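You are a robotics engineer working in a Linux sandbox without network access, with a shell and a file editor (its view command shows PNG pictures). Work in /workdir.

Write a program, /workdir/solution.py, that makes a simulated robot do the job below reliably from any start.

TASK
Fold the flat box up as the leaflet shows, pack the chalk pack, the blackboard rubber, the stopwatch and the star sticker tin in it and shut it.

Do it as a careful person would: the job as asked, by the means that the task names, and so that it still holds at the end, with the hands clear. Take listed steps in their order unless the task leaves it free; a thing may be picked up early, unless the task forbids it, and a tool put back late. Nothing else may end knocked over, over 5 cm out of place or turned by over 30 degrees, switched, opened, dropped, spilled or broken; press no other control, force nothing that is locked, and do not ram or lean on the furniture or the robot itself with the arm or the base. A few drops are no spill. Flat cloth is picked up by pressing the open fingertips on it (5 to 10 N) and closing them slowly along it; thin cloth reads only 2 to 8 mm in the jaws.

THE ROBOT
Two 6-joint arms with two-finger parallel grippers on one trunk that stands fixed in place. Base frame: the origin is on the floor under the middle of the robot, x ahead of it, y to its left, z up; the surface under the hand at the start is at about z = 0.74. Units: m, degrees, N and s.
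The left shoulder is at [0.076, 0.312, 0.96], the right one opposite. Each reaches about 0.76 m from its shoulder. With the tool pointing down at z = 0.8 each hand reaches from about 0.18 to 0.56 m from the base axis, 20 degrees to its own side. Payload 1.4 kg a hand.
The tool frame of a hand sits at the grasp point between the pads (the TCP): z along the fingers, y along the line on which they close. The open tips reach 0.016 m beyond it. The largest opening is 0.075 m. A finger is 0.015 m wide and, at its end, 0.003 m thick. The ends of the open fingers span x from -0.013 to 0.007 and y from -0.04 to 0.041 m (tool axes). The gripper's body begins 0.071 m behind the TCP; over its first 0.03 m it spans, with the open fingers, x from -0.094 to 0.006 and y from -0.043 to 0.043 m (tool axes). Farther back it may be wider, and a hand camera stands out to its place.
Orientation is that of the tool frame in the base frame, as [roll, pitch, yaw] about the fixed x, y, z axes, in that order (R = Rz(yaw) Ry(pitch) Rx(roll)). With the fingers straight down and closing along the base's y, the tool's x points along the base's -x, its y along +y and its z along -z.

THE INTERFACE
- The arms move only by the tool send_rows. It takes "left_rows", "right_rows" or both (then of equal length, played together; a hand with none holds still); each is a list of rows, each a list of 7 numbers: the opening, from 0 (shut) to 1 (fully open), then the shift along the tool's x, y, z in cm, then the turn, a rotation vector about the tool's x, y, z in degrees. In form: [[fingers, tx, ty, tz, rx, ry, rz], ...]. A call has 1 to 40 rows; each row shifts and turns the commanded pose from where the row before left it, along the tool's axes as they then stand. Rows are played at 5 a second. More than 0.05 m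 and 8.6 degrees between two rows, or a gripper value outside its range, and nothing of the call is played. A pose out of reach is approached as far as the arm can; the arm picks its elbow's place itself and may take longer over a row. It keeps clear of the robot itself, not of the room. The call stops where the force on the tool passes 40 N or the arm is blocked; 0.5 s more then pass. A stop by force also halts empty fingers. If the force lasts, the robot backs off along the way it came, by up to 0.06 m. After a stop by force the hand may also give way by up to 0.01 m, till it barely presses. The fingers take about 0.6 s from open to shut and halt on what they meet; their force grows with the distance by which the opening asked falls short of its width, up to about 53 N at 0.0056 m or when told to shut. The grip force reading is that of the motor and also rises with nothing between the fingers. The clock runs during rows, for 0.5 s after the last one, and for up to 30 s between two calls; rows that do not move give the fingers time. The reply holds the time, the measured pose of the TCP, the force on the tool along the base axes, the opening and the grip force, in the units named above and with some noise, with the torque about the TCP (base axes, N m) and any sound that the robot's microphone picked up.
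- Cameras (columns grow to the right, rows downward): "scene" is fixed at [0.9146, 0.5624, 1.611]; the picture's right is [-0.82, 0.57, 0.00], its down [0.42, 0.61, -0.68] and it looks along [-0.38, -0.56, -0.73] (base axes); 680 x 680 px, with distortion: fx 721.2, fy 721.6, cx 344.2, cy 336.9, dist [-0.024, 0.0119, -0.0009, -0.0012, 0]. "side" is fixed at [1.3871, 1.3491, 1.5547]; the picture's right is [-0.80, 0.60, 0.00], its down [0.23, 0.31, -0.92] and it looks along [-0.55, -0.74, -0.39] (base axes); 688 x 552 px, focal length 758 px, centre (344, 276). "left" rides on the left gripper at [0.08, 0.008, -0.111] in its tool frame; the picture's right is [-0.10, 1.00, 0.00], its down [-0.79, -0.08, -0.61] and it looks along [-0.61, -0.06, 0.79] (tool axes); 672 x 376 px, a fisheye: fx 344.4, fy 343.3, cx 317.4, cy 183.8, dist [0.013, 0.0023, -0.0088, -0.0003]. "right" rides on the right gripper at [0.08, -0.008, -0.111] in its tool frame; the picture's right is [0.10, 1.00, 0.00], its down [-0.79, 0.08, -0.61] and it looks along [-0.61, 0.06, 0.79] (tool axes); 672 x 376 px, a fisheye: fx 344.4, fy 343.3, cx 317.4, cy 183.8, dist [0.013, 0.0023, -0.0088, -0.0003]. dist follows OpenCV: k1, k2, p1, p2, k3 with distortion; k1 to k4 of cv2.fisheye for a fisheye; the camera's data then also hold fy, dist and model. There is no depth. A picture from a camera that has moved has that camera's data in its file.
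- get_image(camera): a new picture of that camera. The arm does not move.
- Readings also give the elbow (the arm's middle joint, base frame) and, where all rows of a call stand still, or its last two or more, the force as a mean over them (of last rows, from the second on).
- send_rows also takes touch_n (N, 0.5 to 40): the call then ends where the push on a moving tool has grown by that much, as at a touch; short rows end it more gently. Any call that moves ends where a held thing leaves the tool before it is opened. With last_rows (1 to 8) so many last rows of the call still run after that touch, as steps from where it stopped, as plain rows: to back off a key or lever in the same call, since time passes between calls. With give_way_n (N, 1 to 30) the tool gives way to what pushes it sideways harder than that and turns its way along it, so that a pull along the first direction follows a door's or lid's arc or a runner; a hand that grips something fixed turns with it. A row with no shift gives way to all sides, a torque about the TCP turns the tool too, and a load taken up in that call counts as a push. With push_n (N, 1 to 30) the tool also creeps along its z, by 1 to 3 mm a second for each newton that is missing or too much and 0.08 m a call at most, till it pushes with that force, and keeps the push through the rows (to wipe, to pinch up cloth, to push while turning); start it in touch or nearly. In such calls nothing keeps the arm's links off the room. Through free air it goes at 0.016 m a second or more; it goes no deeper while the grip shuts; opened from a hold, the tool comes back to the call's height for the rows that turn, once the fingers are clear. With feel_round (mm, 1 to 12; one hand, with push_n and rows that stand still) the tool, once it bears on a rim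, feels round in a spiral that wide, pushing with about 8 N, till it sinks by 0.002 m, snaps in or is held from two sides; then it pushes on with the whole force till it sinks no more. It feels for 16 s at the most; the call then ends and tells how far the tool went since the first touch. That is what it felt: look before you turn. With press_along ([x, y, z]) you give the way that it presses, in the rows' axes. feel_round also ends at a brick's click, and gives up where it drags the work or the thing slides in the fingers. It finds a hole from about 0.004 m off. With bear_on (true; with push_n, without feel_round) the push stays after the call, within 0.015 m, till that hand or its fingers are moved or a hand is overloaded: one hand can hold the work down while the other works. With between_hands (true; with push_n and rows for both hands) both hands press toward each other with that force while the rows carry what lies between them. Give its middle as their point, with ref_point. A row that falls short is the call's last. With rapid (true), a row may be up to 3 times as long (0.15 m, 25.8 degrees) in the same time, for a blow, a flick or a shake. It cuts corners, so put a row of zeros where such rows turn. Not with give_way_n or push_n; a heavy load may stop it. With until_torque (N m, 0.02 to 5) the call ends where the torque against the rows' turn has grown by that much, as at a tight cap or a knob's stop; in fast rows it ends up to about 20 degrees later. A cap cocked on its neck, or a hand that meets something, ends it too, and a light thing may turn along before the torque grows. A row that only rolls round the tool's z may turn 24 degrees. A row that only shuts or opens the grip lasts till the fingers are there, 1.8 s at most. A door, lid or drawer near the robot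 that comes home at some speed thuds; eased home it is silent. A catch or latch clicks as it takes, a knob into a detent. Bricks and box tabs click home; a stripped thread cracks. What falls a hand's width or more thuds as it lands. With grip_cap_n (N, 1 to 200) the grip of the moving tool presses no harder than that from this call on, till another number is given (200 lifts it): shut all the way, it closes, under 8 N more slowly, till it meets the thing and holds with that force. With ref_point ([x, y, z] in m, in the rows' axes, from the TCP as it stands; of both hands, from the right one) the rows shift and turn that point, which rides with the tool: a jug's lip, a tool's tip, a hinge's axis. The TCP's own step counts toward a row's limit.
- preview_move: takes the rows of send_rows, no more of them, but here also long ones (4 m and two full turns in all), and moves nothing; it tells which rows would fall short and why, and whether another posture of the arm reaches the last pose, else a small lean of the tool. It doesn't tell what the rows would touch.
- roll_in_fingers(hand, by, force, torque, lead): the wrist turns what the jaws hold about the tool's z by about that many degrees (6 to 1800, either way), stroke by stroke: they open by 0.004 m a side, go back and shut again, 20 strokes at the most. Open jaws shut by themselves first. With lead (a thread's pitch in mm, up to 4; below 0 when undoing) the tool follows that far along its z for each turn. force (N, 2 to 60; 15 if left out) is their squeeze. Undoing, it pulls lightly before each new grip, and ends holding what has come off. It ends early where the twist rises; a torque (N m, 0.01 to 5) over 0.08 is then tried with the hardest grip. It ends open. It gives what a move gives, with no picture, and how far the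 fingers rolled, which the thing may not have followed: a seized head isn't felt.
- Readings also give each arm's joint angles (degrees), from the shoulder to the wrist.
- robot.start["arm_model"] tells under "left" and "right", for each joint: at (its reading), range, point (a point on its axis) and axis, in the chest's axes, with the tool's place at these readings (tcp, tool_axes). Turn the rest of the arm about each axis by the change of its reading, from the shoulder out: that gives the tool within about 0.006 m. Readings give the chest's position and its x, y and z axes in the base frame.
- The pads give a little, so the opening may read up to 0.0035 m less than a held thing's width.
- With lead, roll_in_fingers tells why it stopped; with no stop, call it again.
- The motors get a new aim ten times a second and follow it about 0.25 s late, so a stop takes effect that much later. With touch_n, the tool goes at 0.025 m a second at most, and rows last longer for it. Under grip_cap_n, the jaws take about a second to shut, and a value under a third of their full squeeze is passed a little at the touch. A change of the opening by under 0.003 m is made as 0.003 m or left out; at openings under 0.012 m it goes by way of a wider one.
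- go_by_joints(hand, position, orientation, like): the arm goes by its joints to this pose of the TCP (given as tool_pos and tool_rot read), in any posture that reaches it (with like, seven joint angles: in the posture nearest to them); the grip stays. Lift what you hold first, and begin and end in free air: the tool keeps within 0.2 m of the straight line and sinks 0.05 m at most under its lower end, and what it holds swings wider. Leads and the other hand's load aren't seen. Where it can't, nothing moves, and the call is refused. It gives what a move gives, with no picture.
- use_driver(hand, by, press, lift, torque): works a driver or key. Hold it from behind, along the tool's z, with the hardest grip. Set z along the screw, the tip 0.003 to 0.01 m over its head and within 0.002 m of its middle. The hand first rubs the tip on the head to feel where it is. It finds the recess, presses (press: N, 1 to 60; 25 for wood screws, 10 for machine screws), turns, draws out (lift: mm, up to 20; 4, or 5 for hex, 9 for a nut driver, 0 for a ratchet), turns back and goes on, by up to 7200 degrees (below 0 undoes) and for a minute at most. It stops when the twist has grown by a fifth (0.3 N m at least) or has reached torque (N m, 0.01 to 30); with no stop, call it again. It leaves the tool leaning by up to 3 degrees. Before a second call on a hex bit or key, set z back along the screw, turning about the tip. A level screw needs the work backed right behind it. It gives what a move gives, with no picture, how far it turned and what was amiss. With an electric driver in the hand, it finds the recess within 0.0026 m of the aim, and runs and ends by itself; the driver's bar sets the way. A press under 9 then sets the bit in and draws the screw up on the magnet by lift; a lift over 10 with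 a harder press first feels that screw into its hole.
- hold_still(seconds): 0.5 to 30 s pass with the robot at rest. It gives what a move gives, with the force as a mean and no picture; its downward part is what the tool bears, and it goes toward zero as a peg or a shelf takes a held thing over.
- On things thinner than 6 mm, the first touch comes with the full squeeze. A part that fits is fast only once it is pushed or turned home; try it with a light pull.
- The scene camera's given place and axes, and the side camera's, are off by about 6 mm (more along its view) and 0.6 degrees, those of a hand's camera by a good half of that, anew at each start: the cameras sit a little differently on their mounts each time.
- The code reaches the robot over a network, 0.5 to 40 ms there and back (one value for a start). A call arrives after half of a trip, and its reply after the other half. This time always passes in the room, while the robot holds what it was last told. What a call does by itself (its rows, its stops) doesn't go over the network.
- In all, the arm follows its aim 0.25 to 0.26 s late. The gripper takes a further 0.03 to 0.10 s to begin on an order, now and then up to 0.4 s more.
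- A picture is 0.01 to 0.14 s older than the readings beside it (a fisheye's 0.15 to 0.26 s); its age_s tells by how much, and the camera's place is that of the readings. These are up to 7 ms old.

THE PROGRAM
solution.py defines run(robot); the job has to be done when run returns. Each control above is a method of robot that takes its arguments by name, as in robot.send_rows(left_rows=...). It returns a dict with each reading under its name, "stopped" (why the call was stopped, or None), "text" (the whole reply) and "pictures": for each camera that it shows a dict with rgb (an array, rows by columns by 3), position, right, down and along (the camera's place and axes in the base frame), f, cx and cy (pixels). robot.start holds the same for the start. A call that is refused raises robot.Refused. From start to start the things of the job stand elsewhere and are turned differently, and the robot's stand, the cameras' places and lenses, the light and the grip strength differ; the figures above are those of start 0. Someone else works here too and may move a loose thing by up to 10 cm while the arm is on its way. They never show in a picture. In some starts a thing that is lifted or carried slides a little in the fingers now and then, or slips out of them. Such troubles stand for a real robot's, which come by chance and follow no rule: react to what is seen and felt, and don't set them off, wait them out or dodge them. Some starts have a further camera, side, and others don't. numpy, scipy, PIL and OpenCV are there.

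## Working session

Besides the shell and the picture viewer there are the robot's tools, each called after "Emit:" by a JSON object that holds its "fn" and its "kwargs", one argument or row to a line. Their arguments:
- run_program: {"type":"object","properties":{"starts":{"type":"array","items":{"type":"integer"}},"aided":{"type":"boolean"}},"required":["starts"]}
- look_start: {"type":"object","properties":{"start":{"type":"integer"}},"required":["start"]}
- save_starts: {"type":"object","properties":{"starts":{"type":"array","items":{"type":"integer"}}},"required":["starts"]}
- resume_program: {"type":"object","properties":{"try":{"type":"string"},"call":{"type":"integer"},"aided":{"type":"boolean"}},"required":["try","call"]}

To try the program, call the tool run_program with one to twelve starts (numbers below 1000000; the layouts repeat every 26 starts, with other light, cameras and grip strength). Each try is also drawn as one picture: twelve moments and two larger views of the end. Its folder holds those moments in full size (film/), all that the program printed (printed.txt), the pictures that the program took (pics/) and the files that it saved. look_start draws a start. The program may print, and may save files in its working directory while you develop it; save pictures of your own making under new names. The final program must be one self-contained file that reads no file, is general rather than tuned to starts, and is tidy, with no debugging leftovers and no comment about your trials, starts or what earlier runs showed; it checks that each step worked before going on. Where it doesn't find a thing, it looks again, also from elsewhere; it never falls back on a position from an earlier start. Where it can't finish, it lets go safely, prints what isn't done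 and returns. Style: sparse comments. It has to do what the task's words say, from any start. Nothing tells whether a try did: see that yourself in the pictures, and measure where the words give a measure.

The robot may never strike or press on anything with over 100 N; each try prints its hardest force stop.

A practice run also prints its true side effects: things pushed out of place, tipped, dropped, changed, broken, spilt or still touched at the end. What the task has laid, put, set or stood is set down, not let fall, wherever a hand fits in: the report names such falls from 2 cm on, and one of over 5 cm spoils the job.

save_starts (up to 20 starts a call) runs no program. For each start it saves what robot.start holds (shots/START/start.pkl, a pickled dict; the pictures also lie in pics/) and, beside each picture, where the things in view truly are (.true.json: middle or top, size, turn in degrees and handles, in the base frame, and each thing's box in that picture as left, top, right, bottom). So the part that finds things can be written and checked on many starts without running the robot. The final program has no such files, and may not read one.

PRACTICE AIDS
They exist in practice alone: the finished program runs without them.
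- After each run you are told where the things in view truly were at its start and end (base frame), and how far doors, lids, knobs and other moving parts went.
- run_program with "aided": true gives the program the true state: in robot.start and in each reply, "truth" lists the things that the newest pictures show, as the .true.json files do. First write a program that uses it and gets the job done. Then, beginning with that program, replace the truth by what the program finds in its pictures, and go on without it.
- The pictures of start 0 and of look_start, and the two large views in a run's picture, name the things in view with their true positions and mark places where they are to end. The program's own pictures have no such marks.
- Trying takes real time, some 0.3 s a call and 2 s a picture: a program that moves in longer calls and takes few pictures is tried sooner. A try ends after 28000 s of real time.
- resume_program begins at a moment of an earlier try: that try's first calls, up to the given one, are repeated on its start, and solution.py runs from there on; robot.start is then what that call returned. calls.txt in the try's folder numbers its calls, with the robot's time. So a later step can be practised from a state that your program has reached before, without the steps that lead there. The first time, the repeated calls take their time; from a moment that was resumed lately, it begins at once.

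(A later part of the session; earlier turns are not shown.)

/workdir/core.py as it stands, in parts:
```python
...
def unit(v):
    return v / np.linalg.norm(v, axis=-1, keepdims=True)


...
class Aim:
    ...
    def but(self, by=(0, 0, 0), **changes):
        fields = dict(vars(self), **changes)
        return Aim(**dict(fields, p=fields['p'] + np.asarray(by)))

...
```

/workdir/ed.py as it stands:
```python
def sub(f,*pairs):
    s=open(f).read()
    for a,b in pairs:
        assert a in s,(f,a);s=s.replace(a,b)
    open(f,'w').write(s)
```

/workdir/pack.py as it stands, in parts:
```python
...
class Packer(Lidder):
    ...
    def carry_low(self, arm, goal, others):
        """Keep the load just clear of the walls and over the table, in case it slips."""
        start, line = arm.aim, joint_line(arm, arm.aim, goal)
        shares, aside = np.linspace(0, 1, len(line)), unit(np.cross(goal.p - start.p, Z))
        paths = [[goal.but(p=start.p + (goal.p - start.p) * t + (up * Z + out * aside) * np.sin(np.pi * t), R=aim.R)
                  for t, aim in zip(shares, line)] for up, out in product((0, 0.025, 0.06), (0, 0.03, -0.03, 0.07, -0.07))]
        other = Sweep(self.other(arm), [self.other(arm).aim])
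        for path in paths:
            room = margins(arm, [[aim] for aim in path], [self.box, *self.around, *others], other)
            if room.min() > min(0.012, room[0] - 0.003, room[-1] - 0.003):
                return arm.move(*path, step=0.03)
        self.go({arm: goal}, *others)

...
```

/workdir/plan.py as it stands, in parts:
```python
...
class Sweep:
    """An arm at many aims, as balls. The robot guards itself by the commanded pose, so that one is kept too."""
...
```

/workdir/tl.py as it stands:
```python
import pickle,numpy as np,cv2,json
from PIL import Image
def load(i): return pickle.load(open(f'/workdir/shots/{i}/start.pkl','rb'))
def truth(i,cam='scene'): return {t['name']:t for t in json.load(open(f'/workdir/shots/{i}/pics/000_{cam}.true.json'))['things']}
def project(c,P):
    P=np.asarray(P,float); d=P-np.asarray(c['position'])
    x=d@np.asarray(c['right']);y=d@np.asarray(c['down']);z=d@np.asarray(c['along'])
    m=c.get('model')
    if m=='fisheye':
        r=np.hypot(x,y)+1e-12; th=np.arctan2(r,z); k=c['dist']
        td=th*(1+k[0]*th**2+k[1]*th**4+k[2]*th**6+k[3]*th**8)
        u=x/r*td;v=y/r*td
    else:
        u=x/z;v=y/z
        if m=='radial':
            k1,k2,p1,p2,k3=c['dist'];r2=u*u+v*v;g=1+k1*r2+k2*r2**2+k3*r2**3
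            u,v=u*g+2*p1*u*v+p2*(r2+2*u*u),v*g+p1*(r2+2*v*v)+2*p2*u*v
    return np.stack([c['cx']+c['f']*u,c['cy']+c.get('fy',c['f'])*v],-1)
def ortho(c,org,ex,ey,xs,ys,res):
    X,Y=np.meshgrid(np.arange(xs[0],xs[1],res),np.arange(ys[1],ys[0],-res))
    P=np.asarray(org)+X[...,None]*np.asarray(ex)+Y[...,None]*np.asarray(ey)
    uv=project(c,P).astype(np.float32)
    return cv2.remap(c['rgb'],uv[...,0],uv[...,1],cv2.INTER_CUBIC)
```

```bash
cd /workdir && cat lid.py dev2.py x1.py x2.py mock2.py
```

```text
# ---------------------------------------------------------------- back wall and lid

BACK_PLACE = (0.37, -0.125, -126)
FLAP_PLACES = {'right wing': (0.37, -0.115, -128), 'tuck': (0.37, -0.115, -128), 'left wing': (0.35, -0.1, -84)}
CREASING_PLACE = (0.345, -0.115, -94)
SHUTTING_PLACE = (0.355, -0.12, -96)
NEARLY_SHUT = 157


def swing(box):
    return box.angles['back'] + box.angles['lid']


def swung(box, angle, share=0.77):
    """The box with its lid at this angle from the table; the back wall takes a share of the change till it is upright."""
    back = min(90, box.angles['back'] + (angle - swing(box)) * share)
    return box.folded({'back': back, 'lid': angle - back})


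def clear(arm, paths, stages, skip=()):
    """How far each path keeps the hand, its pads apart, from the box as it stands at each of its aims."""
    balls = Sweep(arm, [aim for path in paths for aim in path]).balls[:, ABOVE_PADS].reshape(len(paths), len(stages), -1, 3)
    return np.min([(stage.distance(balls[:, i], skip) - RADII[ABOVE_PADS]).min(1) for i, stage in enumerate(stages)], 0)


def clamping(box, s, flip, out, first_lean, last_lean):
    """A fingertip on a wing as the lid swings over. The right hand is open, so that its other finger lands on the lid."""
    name = 'right wing' if s > 0 else 'left wing'
    shut = swung(box, NEARLY_SHUT).folded({name: 92})
    reach = shut.point((72, 182, 0), 'lid') - shut.point((114.5, 246, 0), name)

    def at(angle, wing, force=0, gap=0):
        stage = swung(box, angle).folded({name: wing})
        inward = stage.frame(name)[0][:, 2]
        z = box.R @ unit(np.r_[np.tan(np.radians([-s * out, np.interp(angle, [60, 140], [first_lean, last_lean])])), -1])
        tip = stage.point((s * 114.5, 246, s - 1.5 - gap), name) - box.R @ Y * np.interp(angle, [100, 150], [0, 0.005])
        drive = box.R @ [0, np.interp(angle, [60, 100], [0, -0.7]), np.interp(angle, [75, 100, 125, 150], [0, -2, -2, -2.5])]
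        push = (inward * force + drive) * (force > 0)
        if s < 0:
            x = unit(np.cross(inward, z))
            x *= np.sign(x @ box.R @ Y) * flip
            return Aim(tip, np.column_stack([x, np.cross(z, x), z]), 0, push)
        across, width = unit(unit(reach) + Z * np.interp(angle, [60, 120], [0.25, 0])), np.linalg.norm(reach)
        z = unit(z - (z @ across) * across)
        way = -np.sign(np.cross(across, z) @ box.R @ X)
        return Aim(tip, np.column_stack([np.cross(way * across, z), way * across, z]), width, push, (0.006, -way * width / 2, 0.0135))
    return at


class Lidder(Folder):
    def with_front_held(self, options, stages):
        return self.teamwork(options, lambda arm, worker, _: self.front_holder(arm, worker, stages))

    def raise_back(self):
        """Lift the box by its front to get a finger under the lid, and fold up the back wall with the lid."""
        box, angles = self.box, (10, 25, 40, 55, 70, 85, 100, 108, 115)

        def stage(angle):
            return box.folded({'back': min(angle, 90), 'lid': max(angle - 90, 0)})

        def plan(camera, y, toward, lean):
            R = box.R @ attitude(camera + toward, lean, toward)

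            def at(where, share=1):
                x, z = np.interp(swing(where), [10, 80], [120, 105]), np.interp(swing(where), [10, 80], [-12, -5])
                force = share * np.interp(swing(where), [20, 80, 110], [1.5, 2, 3]) * where.frame('lid')[0][:, 2]
                return Aim(where.point((x, y, z), 'lid'), R, 0, force)

            under = Aim(box.point((120, y, 7)), R)
            down = [at(box.folded({'back': back, 'lid': 13}), share) for back, share in ((90, 0.5), (70, 0.4), (50, 0), (35, 0))]
            return under.but(box.R @ X * 0.04), under, [at(stage(a)) for a in angles], down + [down[-1].but(box.R @ [0.05, 0, 0.04])]

        plans = [plan(*choice) for choice in product(range(0, 360, 90), (200, 240), (0, 25), (35, 45))]
        gaps = clear(self.right, [up for _, _, up, _ in plans], [stage(a) for a in angles])
        options = [(self.right, [parts[0], *parts[2][::2], parts[3][-1]], max(-gap, 0), parts) for parts, gap in zip(plans, gaps)]
        room, arm, (beside, under, up, down), grip = self.with_front_held(options, [stage(115)])
        yield room
        self.approach({self.left: backed(grip, 0.05), arm: beside.but(0.07 * Z)})
        take(self.left, grip)
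        arm.move(beside)
        held = slack(self.left.aim)
        self.left.move(about(held, box.point((0, -86.5, 0)), box.R @ X, 8).but(0.03 * Z))
        arm.move(under)
        self.expect({'back': (40, 25), 'lid': (12, 10)})
        self.left.move(held, held.but(force=-12 * Z))
        arm.move(*up)
        self.bot.wait(8)
        arm.move(*down)
        let_go(self.left)

    def fold_flap(self, name):
        """Take a wing or the tuck flap by its faces and bend it well over, swinging the lid where that makes room."""
        box, now, out = self.box, self.box.angles[name], PANELS[name][1]
        arm = self.left if 'left' in name else self.right
        if name == 'tuck':
            spots, along, slants, swings = [(-20, 318), (20, 318)], X, range(30, 106, 15), (-20, 0, 20)
        else:
            spots, along, slants, swings = [(117 * out[0], y) for y in (225, 250)], Y, (40, 55, 70, 90), (0, 20, 40)
        grips = []
        for spot, slant, flip in product(spots, slants, (1, -1)):
            z = -heading(slant)[:2] @ [along, out]
            grips.append(((*spot, MID), np.column_stack([np.cross(flip * Z, z), flip * Z, z])))
        options = []
        for top, change in product((136, 128, 119), swings):
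            stages = [swung(box, swing(box) + change * t, 0.7).folded({name: now + (top - now) * t}) for t in np.linspace(0, 1, 6)]
            stages.append(box.folded({name: SET * top}))
            paths = [[stage.aim(*grip, name=name) for stage in stages] for grip in grips]
            for grip, path, gap in zip(grips, paths, clear(arm, paths, stages, [name])):
                cost = 5e-5 * abs(change) + 4e-4 * (136 - top) + 2 * max(-0.001 - gap, 0)
                ends = [backed(path[i], 0.035, width=0.05) for i in (0, -1)]
                options.append((arm, path[::2] + path[5:6] + ends, cost, (grip, top, change)))
        room, _, (grip, top, change), hold = self.with_front_held(options, [swung(box, swing(box) + max(swings))])
        yield room

        def at(angle, share):
            return swung(box, swing(box) + change * share, 0.7).folded({name: angle}).aim(*grip, name=name)

        first = at(now, 0).but(width=0.05)
        self.approach({arm: backed(first, 0.035), self.other(arm): backed(hold, 0.05)})
        take(self.other(arm), hold, 6)
        self.expect({name: (now, 20), 'back': (box.angles['back'], 8), 'lid': (box.angles['lid'], 6)})
        take(arm, first)
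        self.expect({name: (SET * top, 45), 'back': (box.angles['back'], 8), 'lid': (box.angles['lid'], 6)})
        arm.move(*[at(now + (top - now) * t, t) for t in np.linspace(0, 1, 16)])
        self.bot.wait(20)
        arm.move(*[at(top * (SET + (1 - SET) * t), t) for t in np.linspace(1, 0, 7)])
        let_go(arm, 40, 0.035)
        let_go(self.other(arm))

    def crease_lid(self, top=131):
        """Push the lid well past upright and hold it there, so that it springs back less once it is shut."""
        box, start = self.box, swing(self.box)

        def plan(camera, x):
            def at(angle, force=0, gap=0):
                lean = np.interp(angle, [46, 90, 120], [25, 0, -5])
                along, inward = box.R @ rising(max(angle, 90 + lean), Y)[0], box.R @ rising(max(angle, 90 + lean), Y)[1]
                depth, off = np.interp(angle, [110, 170], [22, 55]), np.interp(angle, [90, 140], [5.5, 1]) + gap
                p = swung(box, angle, 1).point((x, 299, 0), 'lid') - (depth * along + off * inward) * MM
                return Aim(p, box.R @ attitude(camera, lean, -90), 0, force * inward)
            return at

        options = []
        for camera, x in product((0, 180), (35, 50, 70)):
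            at = plan(camera, x)
            options.append((self.right, [at(start, 0, 15).but(0.04 * Z)] + [at(a) for a in np.linspace(start, top, 5)], 0, at))
        room, arm, at, hold = self.with_front_held(options, [swung(box, top - 6)])
        yield room
        self.approach({arm: at(start, 0, 15).but(0.04 * Z), self.left: backed(hold, 0.05)})
        take(self.left, hold, 6)
        self.expect({'back': (46, 12), 'lid': (20, 10)})
        arm.move(at(start, 0, 15), *[at(a, 2) for a in np.linspace(start, top, 12)])
        self.bot.wait(25)
        self.goes['crease'] += 1
        arm.move(*[at(a, 1) for a in np.linspace(top, 80, 8)], at(70), at(65, 0, 10), at(65, 0, 10).but(0.05 * Z))
        let_go(self.left)

    def shut_lid(self):
        """Swing the lid over between two fingertips that press its wings in, then tuck its flap in and press it home."""
        box, start, plans, rooms = self.box, swing(self.box), {}, []
        wings = {arm: box.angles[f'{arm.name} wing'] for arm in self.arms}
        for arm in self.arms:
            choices = [c for c in product((1, -1), (20, 30), (0, 15, 30, 42), (0, 10, 20)) if c[3] <= c[2]]
            options = [clamping(box, -arm.side, *choice) for choice in choices]
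            paths = [[at(start, wings[arm], 0, 30)] + [at(a, 92, 10) for a in np.linspace(start, NEARLY_SHUT, 6)] for at in options]
            room = margins(arm, paths, self.around)
            best = np.argmax(np.minimum(room, 0.02) - [5e-5 * sum(choice[1:]) for choice in choices])
            plans[arm] = options[best]
            rooms.append(room[best])
        yield min(rooms)
        self.approach({arm: at(start, wings[arm]).but(box.R @ X * -arm.side * 0.035) for arm, at in plans.items()})
        angles = [a for a in (65, 72, 80, 90, 100, 110, 118, 126, 134, 142, 150, NEARLY_SHUT) if a > start]
        over = [(a, np.interp(a, [90, 120], [86, 93]), np.interp(a, [80, 120, 142, 158], [5, 8, 8, 6])) for a in angles]
        self.expect_lid_open()
        self.bot.move({arm: [at(start, wings[arm], 0, 6), at(start, wings[arm]), at(start, 80, 3), at(start, 86, 5),
                             *[at(*stage) for stage in over]] for arm, at in plans.items()}, step=0.04)
        self.left.busy = self.right.busy = True
        guess = swung(box, NEARLY_SHUT - 3).folded({'left wing': 92, 'right wing': 92, 'tuck': box.angles['tuck']})
        self.box, share, _ = track(self.glance(), guess.at(box.origin - box.R @ Y * 0.012, box.yaw), {'lid': 8, 'tuck': 10})
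        self.note('nearly shut', share)
        try:
            self.tuck_in()
        finally:
            self.expect({'lid': (65, 35), 'back': (70, 25), 'tuck': (80, 15), 'left wing': (82, 12), 'right wing': (82, 12)})

    def expect_lid_open(self):
        self.expect({'back': (55, 25), 'lid': (30, 25), **{name: (self.box.angles[name], 10) for name in FLAP_PLACES}})

    def tuck_in(self, x=-20):
        """The right hand holds the lid down while the left one, as a blade, guides the flap in behind the front wall."""
        left, right, box = self.left, self.right, self.box
        forward, start = -box.R @ Y, box.angles['lid']
        rear = np.array([0, -right.aim.at[1], TIP[2]])
        hold = Aim(right.tip(rear), right.aim.R, right.aim.width, -5 * Z, rear)
        right.move(hold.but(force=right.aim.force * [1, 1, 0] - 5 * Z))
        hold, away, left.busy = hold.but(R=turn(Z, 15) @ hold.R), slack(left.aim), False
        self.bot.move({right: [right.aim.but(force=-5 * Z), hold], left: [away, away.but(-0.025 * box.R @ X)]})

        def blade(R, y, z, force=0):
            return box.aim((x, y, z), R, 0, (0, force, 0))

        turns = [attitude(camera, lean, -90) for camera, lean in product((0, 180), (15, 10, 5, 0))]
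        room = margins(left, [[blade(R, -103, 70), blade(R, -70, 70, 4), blade(R, -75, 56, 4)] for R in turns], [], Sweep(right, [hold]))
        R = turns[np.argmax(np.minimum(room, 0.015) - [0, 0.0015, 0.003, 0.0045] * 2)]
        self.go({left: blade(R, -103, 70)})
        self.bot.move({left: [blade(R, -92, 70), blade(R, -82, 70, 2), blade(R, -71, 70, 4)],
                       right: [hold, hold.but(force=forward - 5 * Z), hold.but(force=2.5 * forward - 6 * Z)]})
        for lid, y, z in ((68, -72, 67), (75, -73, 61), (82, -75, 56)):
            down = hold.but(-0.042 * np.radians(lid - start) * Z, force=2.5 * forward - np.interp(lid - start, [0, 8], [6, 13]) * Z)
            self.bot.move({left: [blade(R, y, z, 4)], right: [down]})
        away = slack(left.aim)
        self.bot.move({left: [away, away.but(0.012 * forward + 0.005 * Z)], right: [down.but(force=-12 * Z)]})
        top = box.aim((x, -57, 53), attitude(180 * (R[0, 0] < 0)), 0, -15 * Z)
        left.move(away.but(0.012 * forward + 0.04 * Z), slack(top).but(0.04 * Z))
        bear(left, top)
        right.move(*lift_off(right))
        self.bot.wait(10)
        left.move(*lift_off(left))

    def lid_flaps(self):
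        self.achieve('folding up the back wall', self.raise_back, lambda now: now['back'] + now['lid'] > 42, BACK_PLACE)
        for name, place in FLAP_PLACES.items():
            self.achieve(f'folding in the {name}', lambda: self.fold_flap(name), lambda now: now[name] > 63, place)

    def close(self):
        self.achieve('creasing the lid', self.crease_lid, lambda now: self.goes['crease'], CREASING_PLACE)
        self.achieve('shutting the lid', self.shut_lid, lambda now: now['back'] + now['lid'] > 174, SHUTTING_PLACE)

import pickle,os,sys,time,traceback
SHORT={'left side':'Ls','right side':'Rs','left front ear':'LF','right front ear':'RF','left back ear':'LB','right back ear':'RB','front':'F','inner':'I','back':'B','lid':'lid','tuck':'tk','left wing':'Lw','right wing':'Rw'}
LONG={'front':'front wall','top':'wall top','inner':'inner wall','back':'back wall','tuck':'lid flap','left wing':'left lid wing','right wing':'right lid wing'}
I=lambda v:'('+','.join('%d'%round(x) for x in v)+')'
class Proxy:
    def __init__(s,robot): s.robot,s.start,s.Refused,s.n,s.truth,s.fresh,s.t=robot,robot.start,robot.Refused,0,{},set(),0;s.take(robot.start)
    def take(s,r):
        s.t=r.get('time_s',s.t)
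        if r.get('truth'): s.fresh={x['name'] for x in r['truth']};s.truth.update({x['name']:x for x in r['truth']})
    def __getattr__(s,k):
        def f(**kw):
            s.n+=1;t0=time.time();r=getattr(s.robot,k)(**kw);TIMES[k]+=time.time()-t0;s.take(r)
            for c,p in r.get('pictures',{}).items(): p['n']=s.n
            if k in('send_rows','hold_still') and JOB[0] and JOB[0].table and kw.get('seconds',9)>2: say('  .',arms=[a for a in JOB[0].arms if a.name+'_rows' in kw or a.busy],reply=r)
            return r
        return f
TIMES=Counter();T0=time.time();JOB=[None];VERBOSE=False;LOG=[];STATES={};SEEN=set()
def true_box(P):
    t=P.truth;fb=t['flat box'];yaw=fb['yaw']
    if {'flat box back wall','flat box front wall'}<=P.fresh:
        d=np.array(t['flat box back wall']['pivot'])-t['flat box front wall']['pivot'];yaw=np.degrees(np.arctan2(d[1],d[0]))-90
    a={k:t['flat box '+LONG.get(k,k)]['now'] for k in NAMES if 'flat box '+LONG.get(k,k) in t};a['inner']=a['top']=(a.get('inner',0)+a.get('top',0))/2
    return Box([*fb['centre'][:2],.74],yaw).folded(a)
def say(tag,arms=(),reply=None,show=None):
    job=JOB[0];P=job.bot.robot;b=job.box;out=f'{tag} #{P.n} t{P.t:.0f}'
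    if 'flat box' in P.truth:
        T=true_box(P);out+=f" d{I(b.local(T.origin)[:2])}{wrap(T.yaw-b.yaw):+.0f}"+(f" tilt{P.truth['flat box']['tilt']}" if P.truth['flat box']['tilt']>1 else '')
        for k in SHORT:
            fresh='flat box '+LONG.get(k,k) in P.fresh
            if reply is not None:
                if fresh and abs(T.angles[k]-b.angles[k])>3: out+=f' {SHORT[k]}={T.angles[k]:.0f}'
            elif k in(show or()) or fresh and abs(T.angles[k]-b.angles[k])>3.5: out+=f" {SHORT[k]}={b.angles[k]:.0f}/{T.angles[k]:.0f}{'' if fresh else '?'}"
    else: out+=' '+I([*b.origin[:2]*1000,b.yaw])+''.join(f' {SHORT[k]}={b.angles[k]:.0f}' for k in show or())
    if reply is not None:
        old=job.bot.reply;job.bot.reply=reply
        if ' I=' in out or ' F=' in out: out+=' T%.0f'%P.truth.get('flat box wall top',{}).get('now',-1)
        for h in arms: out+=f" |{h.name[0]} {I(b.local(h.tip(h.aim.at)))} F{I(b.R.T@h.read('ft_force'))} w{1000*h.width:.0f}"
        job.bot.reply=old
        out+=''.join(' '+l[:60] for l in reply['text'].split('\n') if 'click' in l or 'thud' in l or 'stopped' in l)
    if reply is not None: out=re.sub(r' (LF|RF|Ls|Rs)=(8[7-9]|9[0-5])| t\d+','',out).replace('stopped in row','STOP')
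    if reply is None or VERBOSE: print(out)
    else: MOVES.append(out)
MOVES=[];_print=print
def print(*a,**k):
    _print(*a,**k);MOVES.append(' '.join(map(str,a)))
def snapshot(job):
    d={k:v for k,v in vars(job).items() if k not in('bot','arms','left','right','lenses','scene','table')}
    d['tray']=job.tray and(job.tray.origin,job.tray.yaw)
    return pickle.dumps(plain(dict(job=d,arms=[{k:v for k,v in vars(a).items() if k!='bot'} for a in job.arms],n=job.bot.robot.n)))
def plain(x):
    if isinstance(x,Box): return ('Box',x.origin,x.yaw,x.angles)
    if isinstance(x,Aim): return ('Aim',vars(x))
    if isinstance(x,Thing): return ('Thing',[k for k,v in THINGS().items() if v.colour is x.colour][0],x.origin,x.yaw)
    if isinstance(x,dict): return {k:plain(v) for k,v in x.items()}
    if isinstance(x,list): return [plain(v) for v in x]
    return x
THINGS=lambda:{'tray':TRAY,**globals().get('ITEMS',{})}
def rich(x):
    if isinstance(x,tuple) and x and isinstance(x[0],str):
        return Box(*x[1:]) if x[0]=='Box' else Aim(**x[1]) if x[0]=='Aim' else THINGS()[x[1]].at(*x[2:]) if x[0]=='Thing' else x
    if isinstance(x,dict): return {k:rich(v) for k,v in x.items()}
    if isinstance(x,list): return [rich(v) for v in x]
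    return x
LASTROWS=[0]
def instrument(cls):
    rows=Bot.rows
    def rows2(s,p): LASTROWS[0]=rows(s,p);return LASTROWS[0]
    Bot.rows=rows2
    look,survey,achieve,trk=cls.look,cls.survey,cls.achieve,track
    def track2(views,box,doubts):
        r=trk(views,box,doubts);track2.last=f'v{len(views)} s{r[1]:.2f}'
        P=JOB[0].bot.robot
        LOG.append(dict(n=P.n,views=[(v.lens,v.pose) for v in views],prior=plain(box),doubts=dict(doubts),truth='flat box' in P.truth and plain(true_box(P)),fresh=set(P.fresh)));return r
    globals()['track']=track2
    def look2(s,*a,**k):
        d=s.doubts;r=look(s,*a,**k);say('  look '+track2.last,show=d);STATES[s.bot.robot.n]=snapshot(s);return r
    def survey2(s):
        survey(s);say('survey '+I([*s.box.origin[:2]*1000,s.box.yaw]));STATES[s.bot.robot.n]=snapshot(s)
    def achieve2(s,what,*a,**k):
        if not a[1](s.box.angles): print(what,'at',I([*s.box.origin[:2]*1000,s.box.yaw]))
        return achieve(s,what,*a,**k)
    cls.look,cls.survey,cls.achieve=look2,survey2,achieve2
    def note(s,*w):
        if isinstance(w[0],Short):
            k=min(int(n) for n in re.findall(r'fall short\D*(\d+)',str(w[0])))-1;row=LASTROWS[0][min(k,len(LASTROWS[0])-1)]
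            w=(re.sub(r'would fall short|the arm would|; short.*','',str(w[0])),[(I(np.degrees(v[1]['q'])),round(1000*Sweep(a,[v[1]['aim']]).room[0]),round(1000*Sweep(a,[v[1]['aim']]).gap_to(Sweep(s.other(a),[s.other(a).aim]))[0])) for a,v in row.items()],[I(np.degrees(a.q)) for a in s.arms])
        if 0: w=(re.sub(r'row \d+.*?\(|; no clear.*|; another.*','',str(w[0])),'gap',float(Sweep(s.left,[s.left.aim]).gap_to(Sweep(s.right,[s.right.aim]))[0]),'room',[round(1000*Sweep(a,[a.aim]).room[0]) for a in s.arms],[I(np.degrees(a.q)) for a in s.arms])
        if w[0] in globals().get('ITEMS',()) and len(w)==2: return MOVES.append('    %s %.2f'%w)
        if w[0] in('left','right'): return MOVES.append('    '+' '.join(str(round(1000*x) if isinstance(x,(float,np.floating)) else x) for x in w))
        note0(s,*w)
    cls.note=note
    note0=lambda s,*w:print('   ',*[round(1000*x) if isinstance(x,(float,np.floating)) else str(x)[:200] for x in w])
def begin(robot,cls,run=None,call=None):
    instrument(cls);P=Proxy(robot)
    if run:
        import glob;d=pickle.load(open(glob.glob(f'/workdir/runs/{run}*/state.pkl')[0],'rb'));st=rich(pickle.loads(d['states'][call]));STATES.update({k:v for k,v in d['states'].items() if k<=call})
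        P.n=call;first=robot.start if 'left_tool_pos' in robot.start else P.hold_still(seconds=.5)
        P.start=dict(first,pictures=d['pictures']);job=cls(P);vars(job).update(st['job']);job.tray=TRAY.at(*st['job']['tray']);job.scene.pose=d['scene']
        job.table=Table.__new__(Table);vars(job.table).update(d['table'])
        for a,v in zip(job.arms,st['arms']): vars(a).update(v)
    else: job=cls(P)
    JOB[0]=job;return job
def finish(job,pics=True):
    print('real s',round(time.time()-T0),{k:round(v) for k,v in TIMES.items()},'cpu',round(time.process_time()))
    open('moves.txt','w').write('\n'.join(MOVES))
    pickle.dump(dict(states=STATES,pictures=job.bot.robot.start['pictures'],scene=job.scene.pose,table=job.table and vars(job.table)),open('state.pkl','wb'))
    if pics:
        for e in LOG: e['views']=[({k:v for k,v in l.items() if k!='rgb'},cv2.imencode('.png',l['rgb'])[1],p) for l,p in e['views']]
        pickle.dump(LOG,open('log.pkl','wb'))
def err():
    e=sys.exc_info()[1]
    return repr(e) if isinstance(e,GiveUp) else '\n'.join(l for l in traceback.format_exc().split('\n') if '^^' not in l and '~~' not in l)[-500:]
def run(robot):
    job=begin(robot,Folder)
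    try:
        job.survey()
        job.walls()
    except Exception: print(err())
    finally: finish(job)
def run(robot):
    job=begin(robot,Folder,'068_start6',568)
    try:
        for r in job.fold_front(): pass
        job.look()
    except Exception: print(err())
    finally: finish(job)
"""kinematic dry run over layouts: mock2.py 'method names' starts..."""
import sys,os,time,pickle,traceback
from tl import load,truth
from multiprocessing import Pool
src=''.join(open(f'/workdir/{f}.py').read() for f in('core','plan','sight','job','fold','lid','pack') if os.path.exists(f'/workdir/{f}.py'));exec(src)
I=lambda v:'('+','.join('%d'%round(x) for x in v)+')'
def track(v,box,d): return box,1,{}
def rpy(a): return Rotation.from_euler('xyz',a,degrees=True).as_matrix()
class Mock:
    class Refused(Exception): pass
    least=.0025
    def __init__(s,n):
        s.start=load(n);s.st={h:[np.array(s.start[h+'_tool_pos']),rpy(s.start[h+'_tool_rot']),1] for h in('left','right')};s.t=0;s.n=0
    def reply(s):
        r=dict(s.start);s.n+=1
        for h,(p,R,g) in s.st.items():
            r[h+'_tool_pos']=p.tolist();r[h+'_tool_rot']=Rotation.from_matrix(R).as_euler('xyz',degrees=True).tolist();r[h+'_grip_width']=max(g*.075,s.least)
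        return r
    def play(s,kw,real):
        for h in s.st:
            p,R,g=s.st[h]
            for i,row in enumerate(kw.get(h+'_rows',[])):
                row=np.array(row);assert np.linalg.norm(row[1:4])<=5 and np.linalg.norm(row[4:])<=8.6,row
                p=p+R@row[1:4]/100;R=R@spin(np.radians(row[4:]));g=row[0]
                q,m=inverse(1 if h=='left' else -1,p,R)
                if not real and (m<-19 or np.minimum(q-LOW,HIGH-q).min()<-.035): return f'{h} hand would fall short: row {i+1} {np.degrees(q).round()}'
            if real: s.st[h]=[p,R,g]
        return ''
    def send_rows(s,**kw): s.play(kw,True);return s.reply()
    def hold_still(s,seconds): return s.reply()
    def preview_move(s,**kw): s.n+=1;return dict(text=s.play(kw,False),stopped=None)
def layout(n):
    f=f'/workdir/v/lay{n}.pkl'
    if not os.path.exists(f):
        v=View(load(n)['pictures']['scene']);fb=truth(n)['flat box'];box=Box([*fb['centre'][:2],.74],fb['yaw']);b=search(v,box,.05,range(-4,5))[1]
        Q=turn(Z,box.yaw-b.yaw);v.pose=box.origin+Q@(v.pose[0]-b.origin),Q@v.pose[1];resect(v,box,SCENE_DOUBT,(8,5,3));vs=[v]
        P=load(n)['pictures'];vs+=[View(P['side'])] if n in(4,6,8,11,13,22,25) else []
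        tr=TRAY.at((.5,.1,.74),0).found(vs,.55)[0];tb=Table(vs,box,tr)
        pickle.dump((box.origin,box.yaw,tr.origin,tr.yaw,vars(tb)),open(f,'wb'))
    o,y,tf,ty,tv=pickle.load(open(f,'rb'));tb=Table.__new__(Table);vars(tb).update(tv);return Box(o,y),TRAY.at(tf,ty),tb
def make(n):
    Base=globals().get('Packer') or globals().get('Lidder') or Folder
    class J(Base):
        out='';evals=0
        def look(s,doubts=(),**k):
            if 'lid' in s.doubts and s.box.angles['lid']==65: s.box=s.box.folded({'lid':90,'back':90})
        def glance(s): return []
        def confirm(s,*a): pass
        def carry_low(s,*a):
            go=s.go;s.go=lambda *b:(setattr(s,'out',s.out+'HIGH'),go(*b));Base.carry_low(s,*a);del s.go
        def take_stock(s,w):
            s.stand_aside(s.tray.outline());s.loose={k:riding(t,s.tray0,s.tray) for k,t in s.items.items() if k not in s.packed}
        def spot(s,name,*a): return s.loose[name]
        def scene_view(s): pass
        def hand_view(s,a): pass
        def holds(s,*a): return True
        def set_down(s,*a): Base.set_down(s,*a);return 50
        def note(s,*w):
            if w[0]=='tray' or w[0] in ITEMS: s.out+=' '+w[0][0]+I(1000*np.array(w[1:]))
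            if len(w)==1 and 'nearly' not in str(w[0]): s.out+=f' !{str(w[0])[:50]}'
        def room_at(s,*a): s.evals+=1;return Base.room_at(s,*a)
        def carry(s,g): s.out+='c';Base.carry(s,g)
        def drag(s,g): s.out+='d';Base.drag(s,g)
        def achieve(s,what,step,*a,**k):
            def step2():
                for r in step(): s.last=r;yield r
            s.bot.robot.least=.008 if 'lock' in what else .0025;s.out+=' |'+''.join(x[0] for x in what.split()[-3:] if x not in('the','in','up'));s.last=-9;o=s.box
            try: Base.achieve(s,what,step2,*a,**k)
            finally: s.out+=(f' {1000*s.last:.0f}' if s.last>-9 else '')+(I([*s.box.origin[:2]*1000,s.box.yaw]) if np.linalg.norm(o.origin-s.box.origin)>.001 else '')
    j=J(Mock(n));j.box,j.tray,j.table=layout(n);j.go({a:parking(a)[1] for a in j.arms});Thing.found=lambda s,*a:(s,1);T={}
    for c in('side','left','right','scene'):
        with suppress(Exception): T.update(truth(n,c))
    j.tray0=j.tray;j.items={k:t.at([*T[k]['centre'][:2],.744],T[k]['yaw']+90*(k=='stopwatch')) for k,t in ITEMS.items()};return j
WALLS={**dict.fromkeys(FRONT+('left side','right side','left back ear','right back ear'),90)}
def walled(j): j.box=Box([.383,-.155,.74],-132).folded(WALLS)
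def lidded(j): j.box=Box([.35,-.1,.74],-84).folded({**WALLS,'back':41,'lid':13,'left wing':72,'right wing':76,'tuck':72})
def one(n):
    t0=time.time();j=make(n)
    try: exec(sys.argv[1],globals(),dict(j=j,n=n))
    except (GiveUp,Again) as e: j.out+=f' GIVEUP {e}'
    except Exception: j.out+=traceback.format_exc()[-400:]
    return f'{n}:{j.out} [{j.bot.robot.n}c {j.evals}e {time.time()-t0:.0f}s]'
if __name__=='__main__':
    with Pool(2) as p:
        for r in p.imap(one,[int(a) for a in sys.argv[2:]] or range(26)): print(r,flush=True)
```

```bash
cd /workdir && export OMP_NUM_THREADS=1 OPENBLAS_NUM_THREADS=1 && python - <<'E'
from ed import sub
sub('pack.py',("""        shares, aside = np.linspace(0, 1, len(line)), unit(np.cross(goal.p - start.p, Z))
        paths = [[goal.but(p=start.p + (goal.p - start.p) * t + (up * Z + out * aside) * np.sin(np.pi * t), R=aim.R)
                  for t, aim in zip(shares, line)] for up, out in product((0, 0.025, 0.06), (0, 0.03, -0.03, 0.07, -0.07))]
        other = Sweep(self.other(arm), [self.other(arm).aim])
        for path in paths:
""","""        shares, aside = np.linspace(0, 1, len(line)), unit(np.cross(goal.p - start.p, Z))
        other = Sweep(self.other(arm), [self.other(arm).aim])
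        for up, out, late in product((0, 0.025, 0.06, 0.1), (0, 0.03, -0.03, 0.07, -0.07, 0.11, -0.11), (1, 2, 0.6)):
            path = [goal.but(p=start.p + (goal.p - start.p) * t + (up * Z + out * aside) * np.sin(np.pi * t ** late), R=aim.R)
                    for t, aim in zip(shares, line)]
"""))
E
time python mock2.py 'lidded(j);j.pack()' | cut -c1-260
```

```text
0: |sst s(7,44) 11 |ps s(13,28) 12 |br t(49,-75,2,-20) b(14,10) 12 |cp c(10,0) 11 t(63,75,-2,20) [164c 5e 5s]
1: |sstc t(19,-64,142,0)c s(16,28) 7(320,-125,-91) |ps s(13,19) 12 |br b(14,10) 11 |cp c(11,28) 11 t(34,64,-142,0) [196c 11e 9s]
2: |sst s(15,36) 11 |ps s(12,0) 12 |br t(30,-100,105,-20) b(14,10) 12 |cp c(10,0) 11 t(30,100,-105,20) [164c 5e 6s]
3: |sst s(16,28) 11 |ps s(12,0) 12 |br b(7,44) 12 |cp c(12,19) 11 [108c 4e 2s]
4: |sst s(16,28) 11 |ps s(12,36) 12 |br t(18,-54,24,19) b(16,0) 12 |cp c(11,28) 11 t(59,54,-24,-19) [164c 5e 5s]
5: |sstc s(7,44) 7(330,-135,-88) |ps s(13,28) 12 |br t(15,-16,69,-53) b(14,10) 11 |cp c(12,10) 11 t(39,16,-69,53) [176c 7e 7s]
6: |sst s(16,28) 11 |ps s(13,19) 12 |br b(16,0) 12 |cp c(10,0) 11 [112c 4e 2s]
7: |sst s(15,36) 11 |ps s(13,19) 12 |br t(49,-86,16,-10) b(16,0) 12 |cp c(10,0) 11 t(64,86,-16,10) [164c 5e 6s]
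8: |sst s(16,28) 11 |ps s(13,19) 12 |br b(12,19) 12 |cp c(10,0) 11 [108c 4e 2s]
9: |sstc s(7,44) 7(380,-125,-112) |psc s(8,28) 8(380,-145,-88) |br t(16,2,33,-28) b(11,28) 9 |cp c(12,10) 11 t(29,-2,-33,28) [198c 53e 8s]
10: |sstc s(20,20) 7(340,-125,-91) |ps s(14,19) 12 |br b(14,10) 11 |cp c(10,0) 11 [122c 9e 3s]
11: |sstc s(16,28) 7(340,-115,-91) |ps s(14,19) 12 |br b(14,10) 11 |cp c(12,19) 11 [124c 7e 3s]
12: |sst t(16,-124,42,-27) s(15,36) 11 |ps s(13,28) 12 |br b(16,0) 12 |cp c(12,10) 11 t(32,124,-42,27) [164c 5e 6s]
13: |sst t(13,-111,60,7) s(15,36) 11 |ps s(13,19) 12 |br b(14,10) 12 |cp c(10,0) 11 t(45,111,-60,-7) [164c 5e 13s]
14: |sstc s(15,28) 7(350,-125,-88) |ps s(13,19) 12 |br t(51,-16,50,-14) b(14,10) 11 |cp c(10,0) 11 t(71,16,-50,14) [176c 12e 7s]
15: |sstc s(7,44)HIGH 12(320,-105,-88) |ps s(7,44) 14 |br t(12,-16,50,-14) b(14,10) 12 |cp c(12,10) 11 t(21,16,-50,14) [182c 7e 6s]
16: |sstc s(15,36) 7(350,-115,-91) |ps s(12,36) 12 |br b(14,10) 11 |cp c(12,10) 11 [120c 8e 3s]
17: |sstc s(7,44) 7(360,-125,-91) |ps s(13,28) 12 |br t(45,-110,59,-10) b(17,28) 11 |cp c(11,28) 11 t(52,110,-59,10) [178c 9e 7s]
18: |sst s(16,28) 11 |ps s(13,19) 12 |br b(16,0) 12 |cp c(10,0) 11 [108c 4e 2s]
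19: |sstc s(16,28) 7(440,-75,-97) |psc s(11,28) 8(400,-155,-91) |brc t(18,-67,13,9) b(8,36) 7(410,-145,-88) |cp c(11,28) 11 t(18,67,-13,-9) [202c 62e 9s]
20: |sst t(21,-130,172,64) s(16,28) 11 |ps s(13,28) 12 |br b(12,19) 12 |cp c(12,19) 11 t(22,130,-172,-64) [168c 5e 7s]
21: |sst s(15,36) 11 |ps t(17,-91,-15,-4) s(13,28) 12 |br b(16,0) 12 |cp c(12,10) 11 t(51,91,15,4) [164c 5e 7s]
22: |sstc s(22,0) 12(330,-105,-91) |ps s(12,0) 12 |br b(17,28) 12 |cp c(10,0) 11 [124c 8e 3s]
23: |sst s(7,44) 11 |ps s(13,28) 12 |br t(14,-11,0,-44) b(14,10) 12 |cp c(12,10) 11 t(27,11,0,44) [164c 5e 5s]
24: |sst s(16,28) 11 |ps s(12,0) 12 |br b(17,19) 12 |cp c(10,0) 11 [110c 4e 2s]
25: |sstc s(16,28) 10(330,-115,-94) |ps t(45,-38,48,-1) s(13,19) 12 |br b(14,10) 11 |cp c(11,28) 11 t(71,38,-48,1) [180c 9e 7s]
real	1m14.102s
user	2m18.504s
sys	0m0.413s
```

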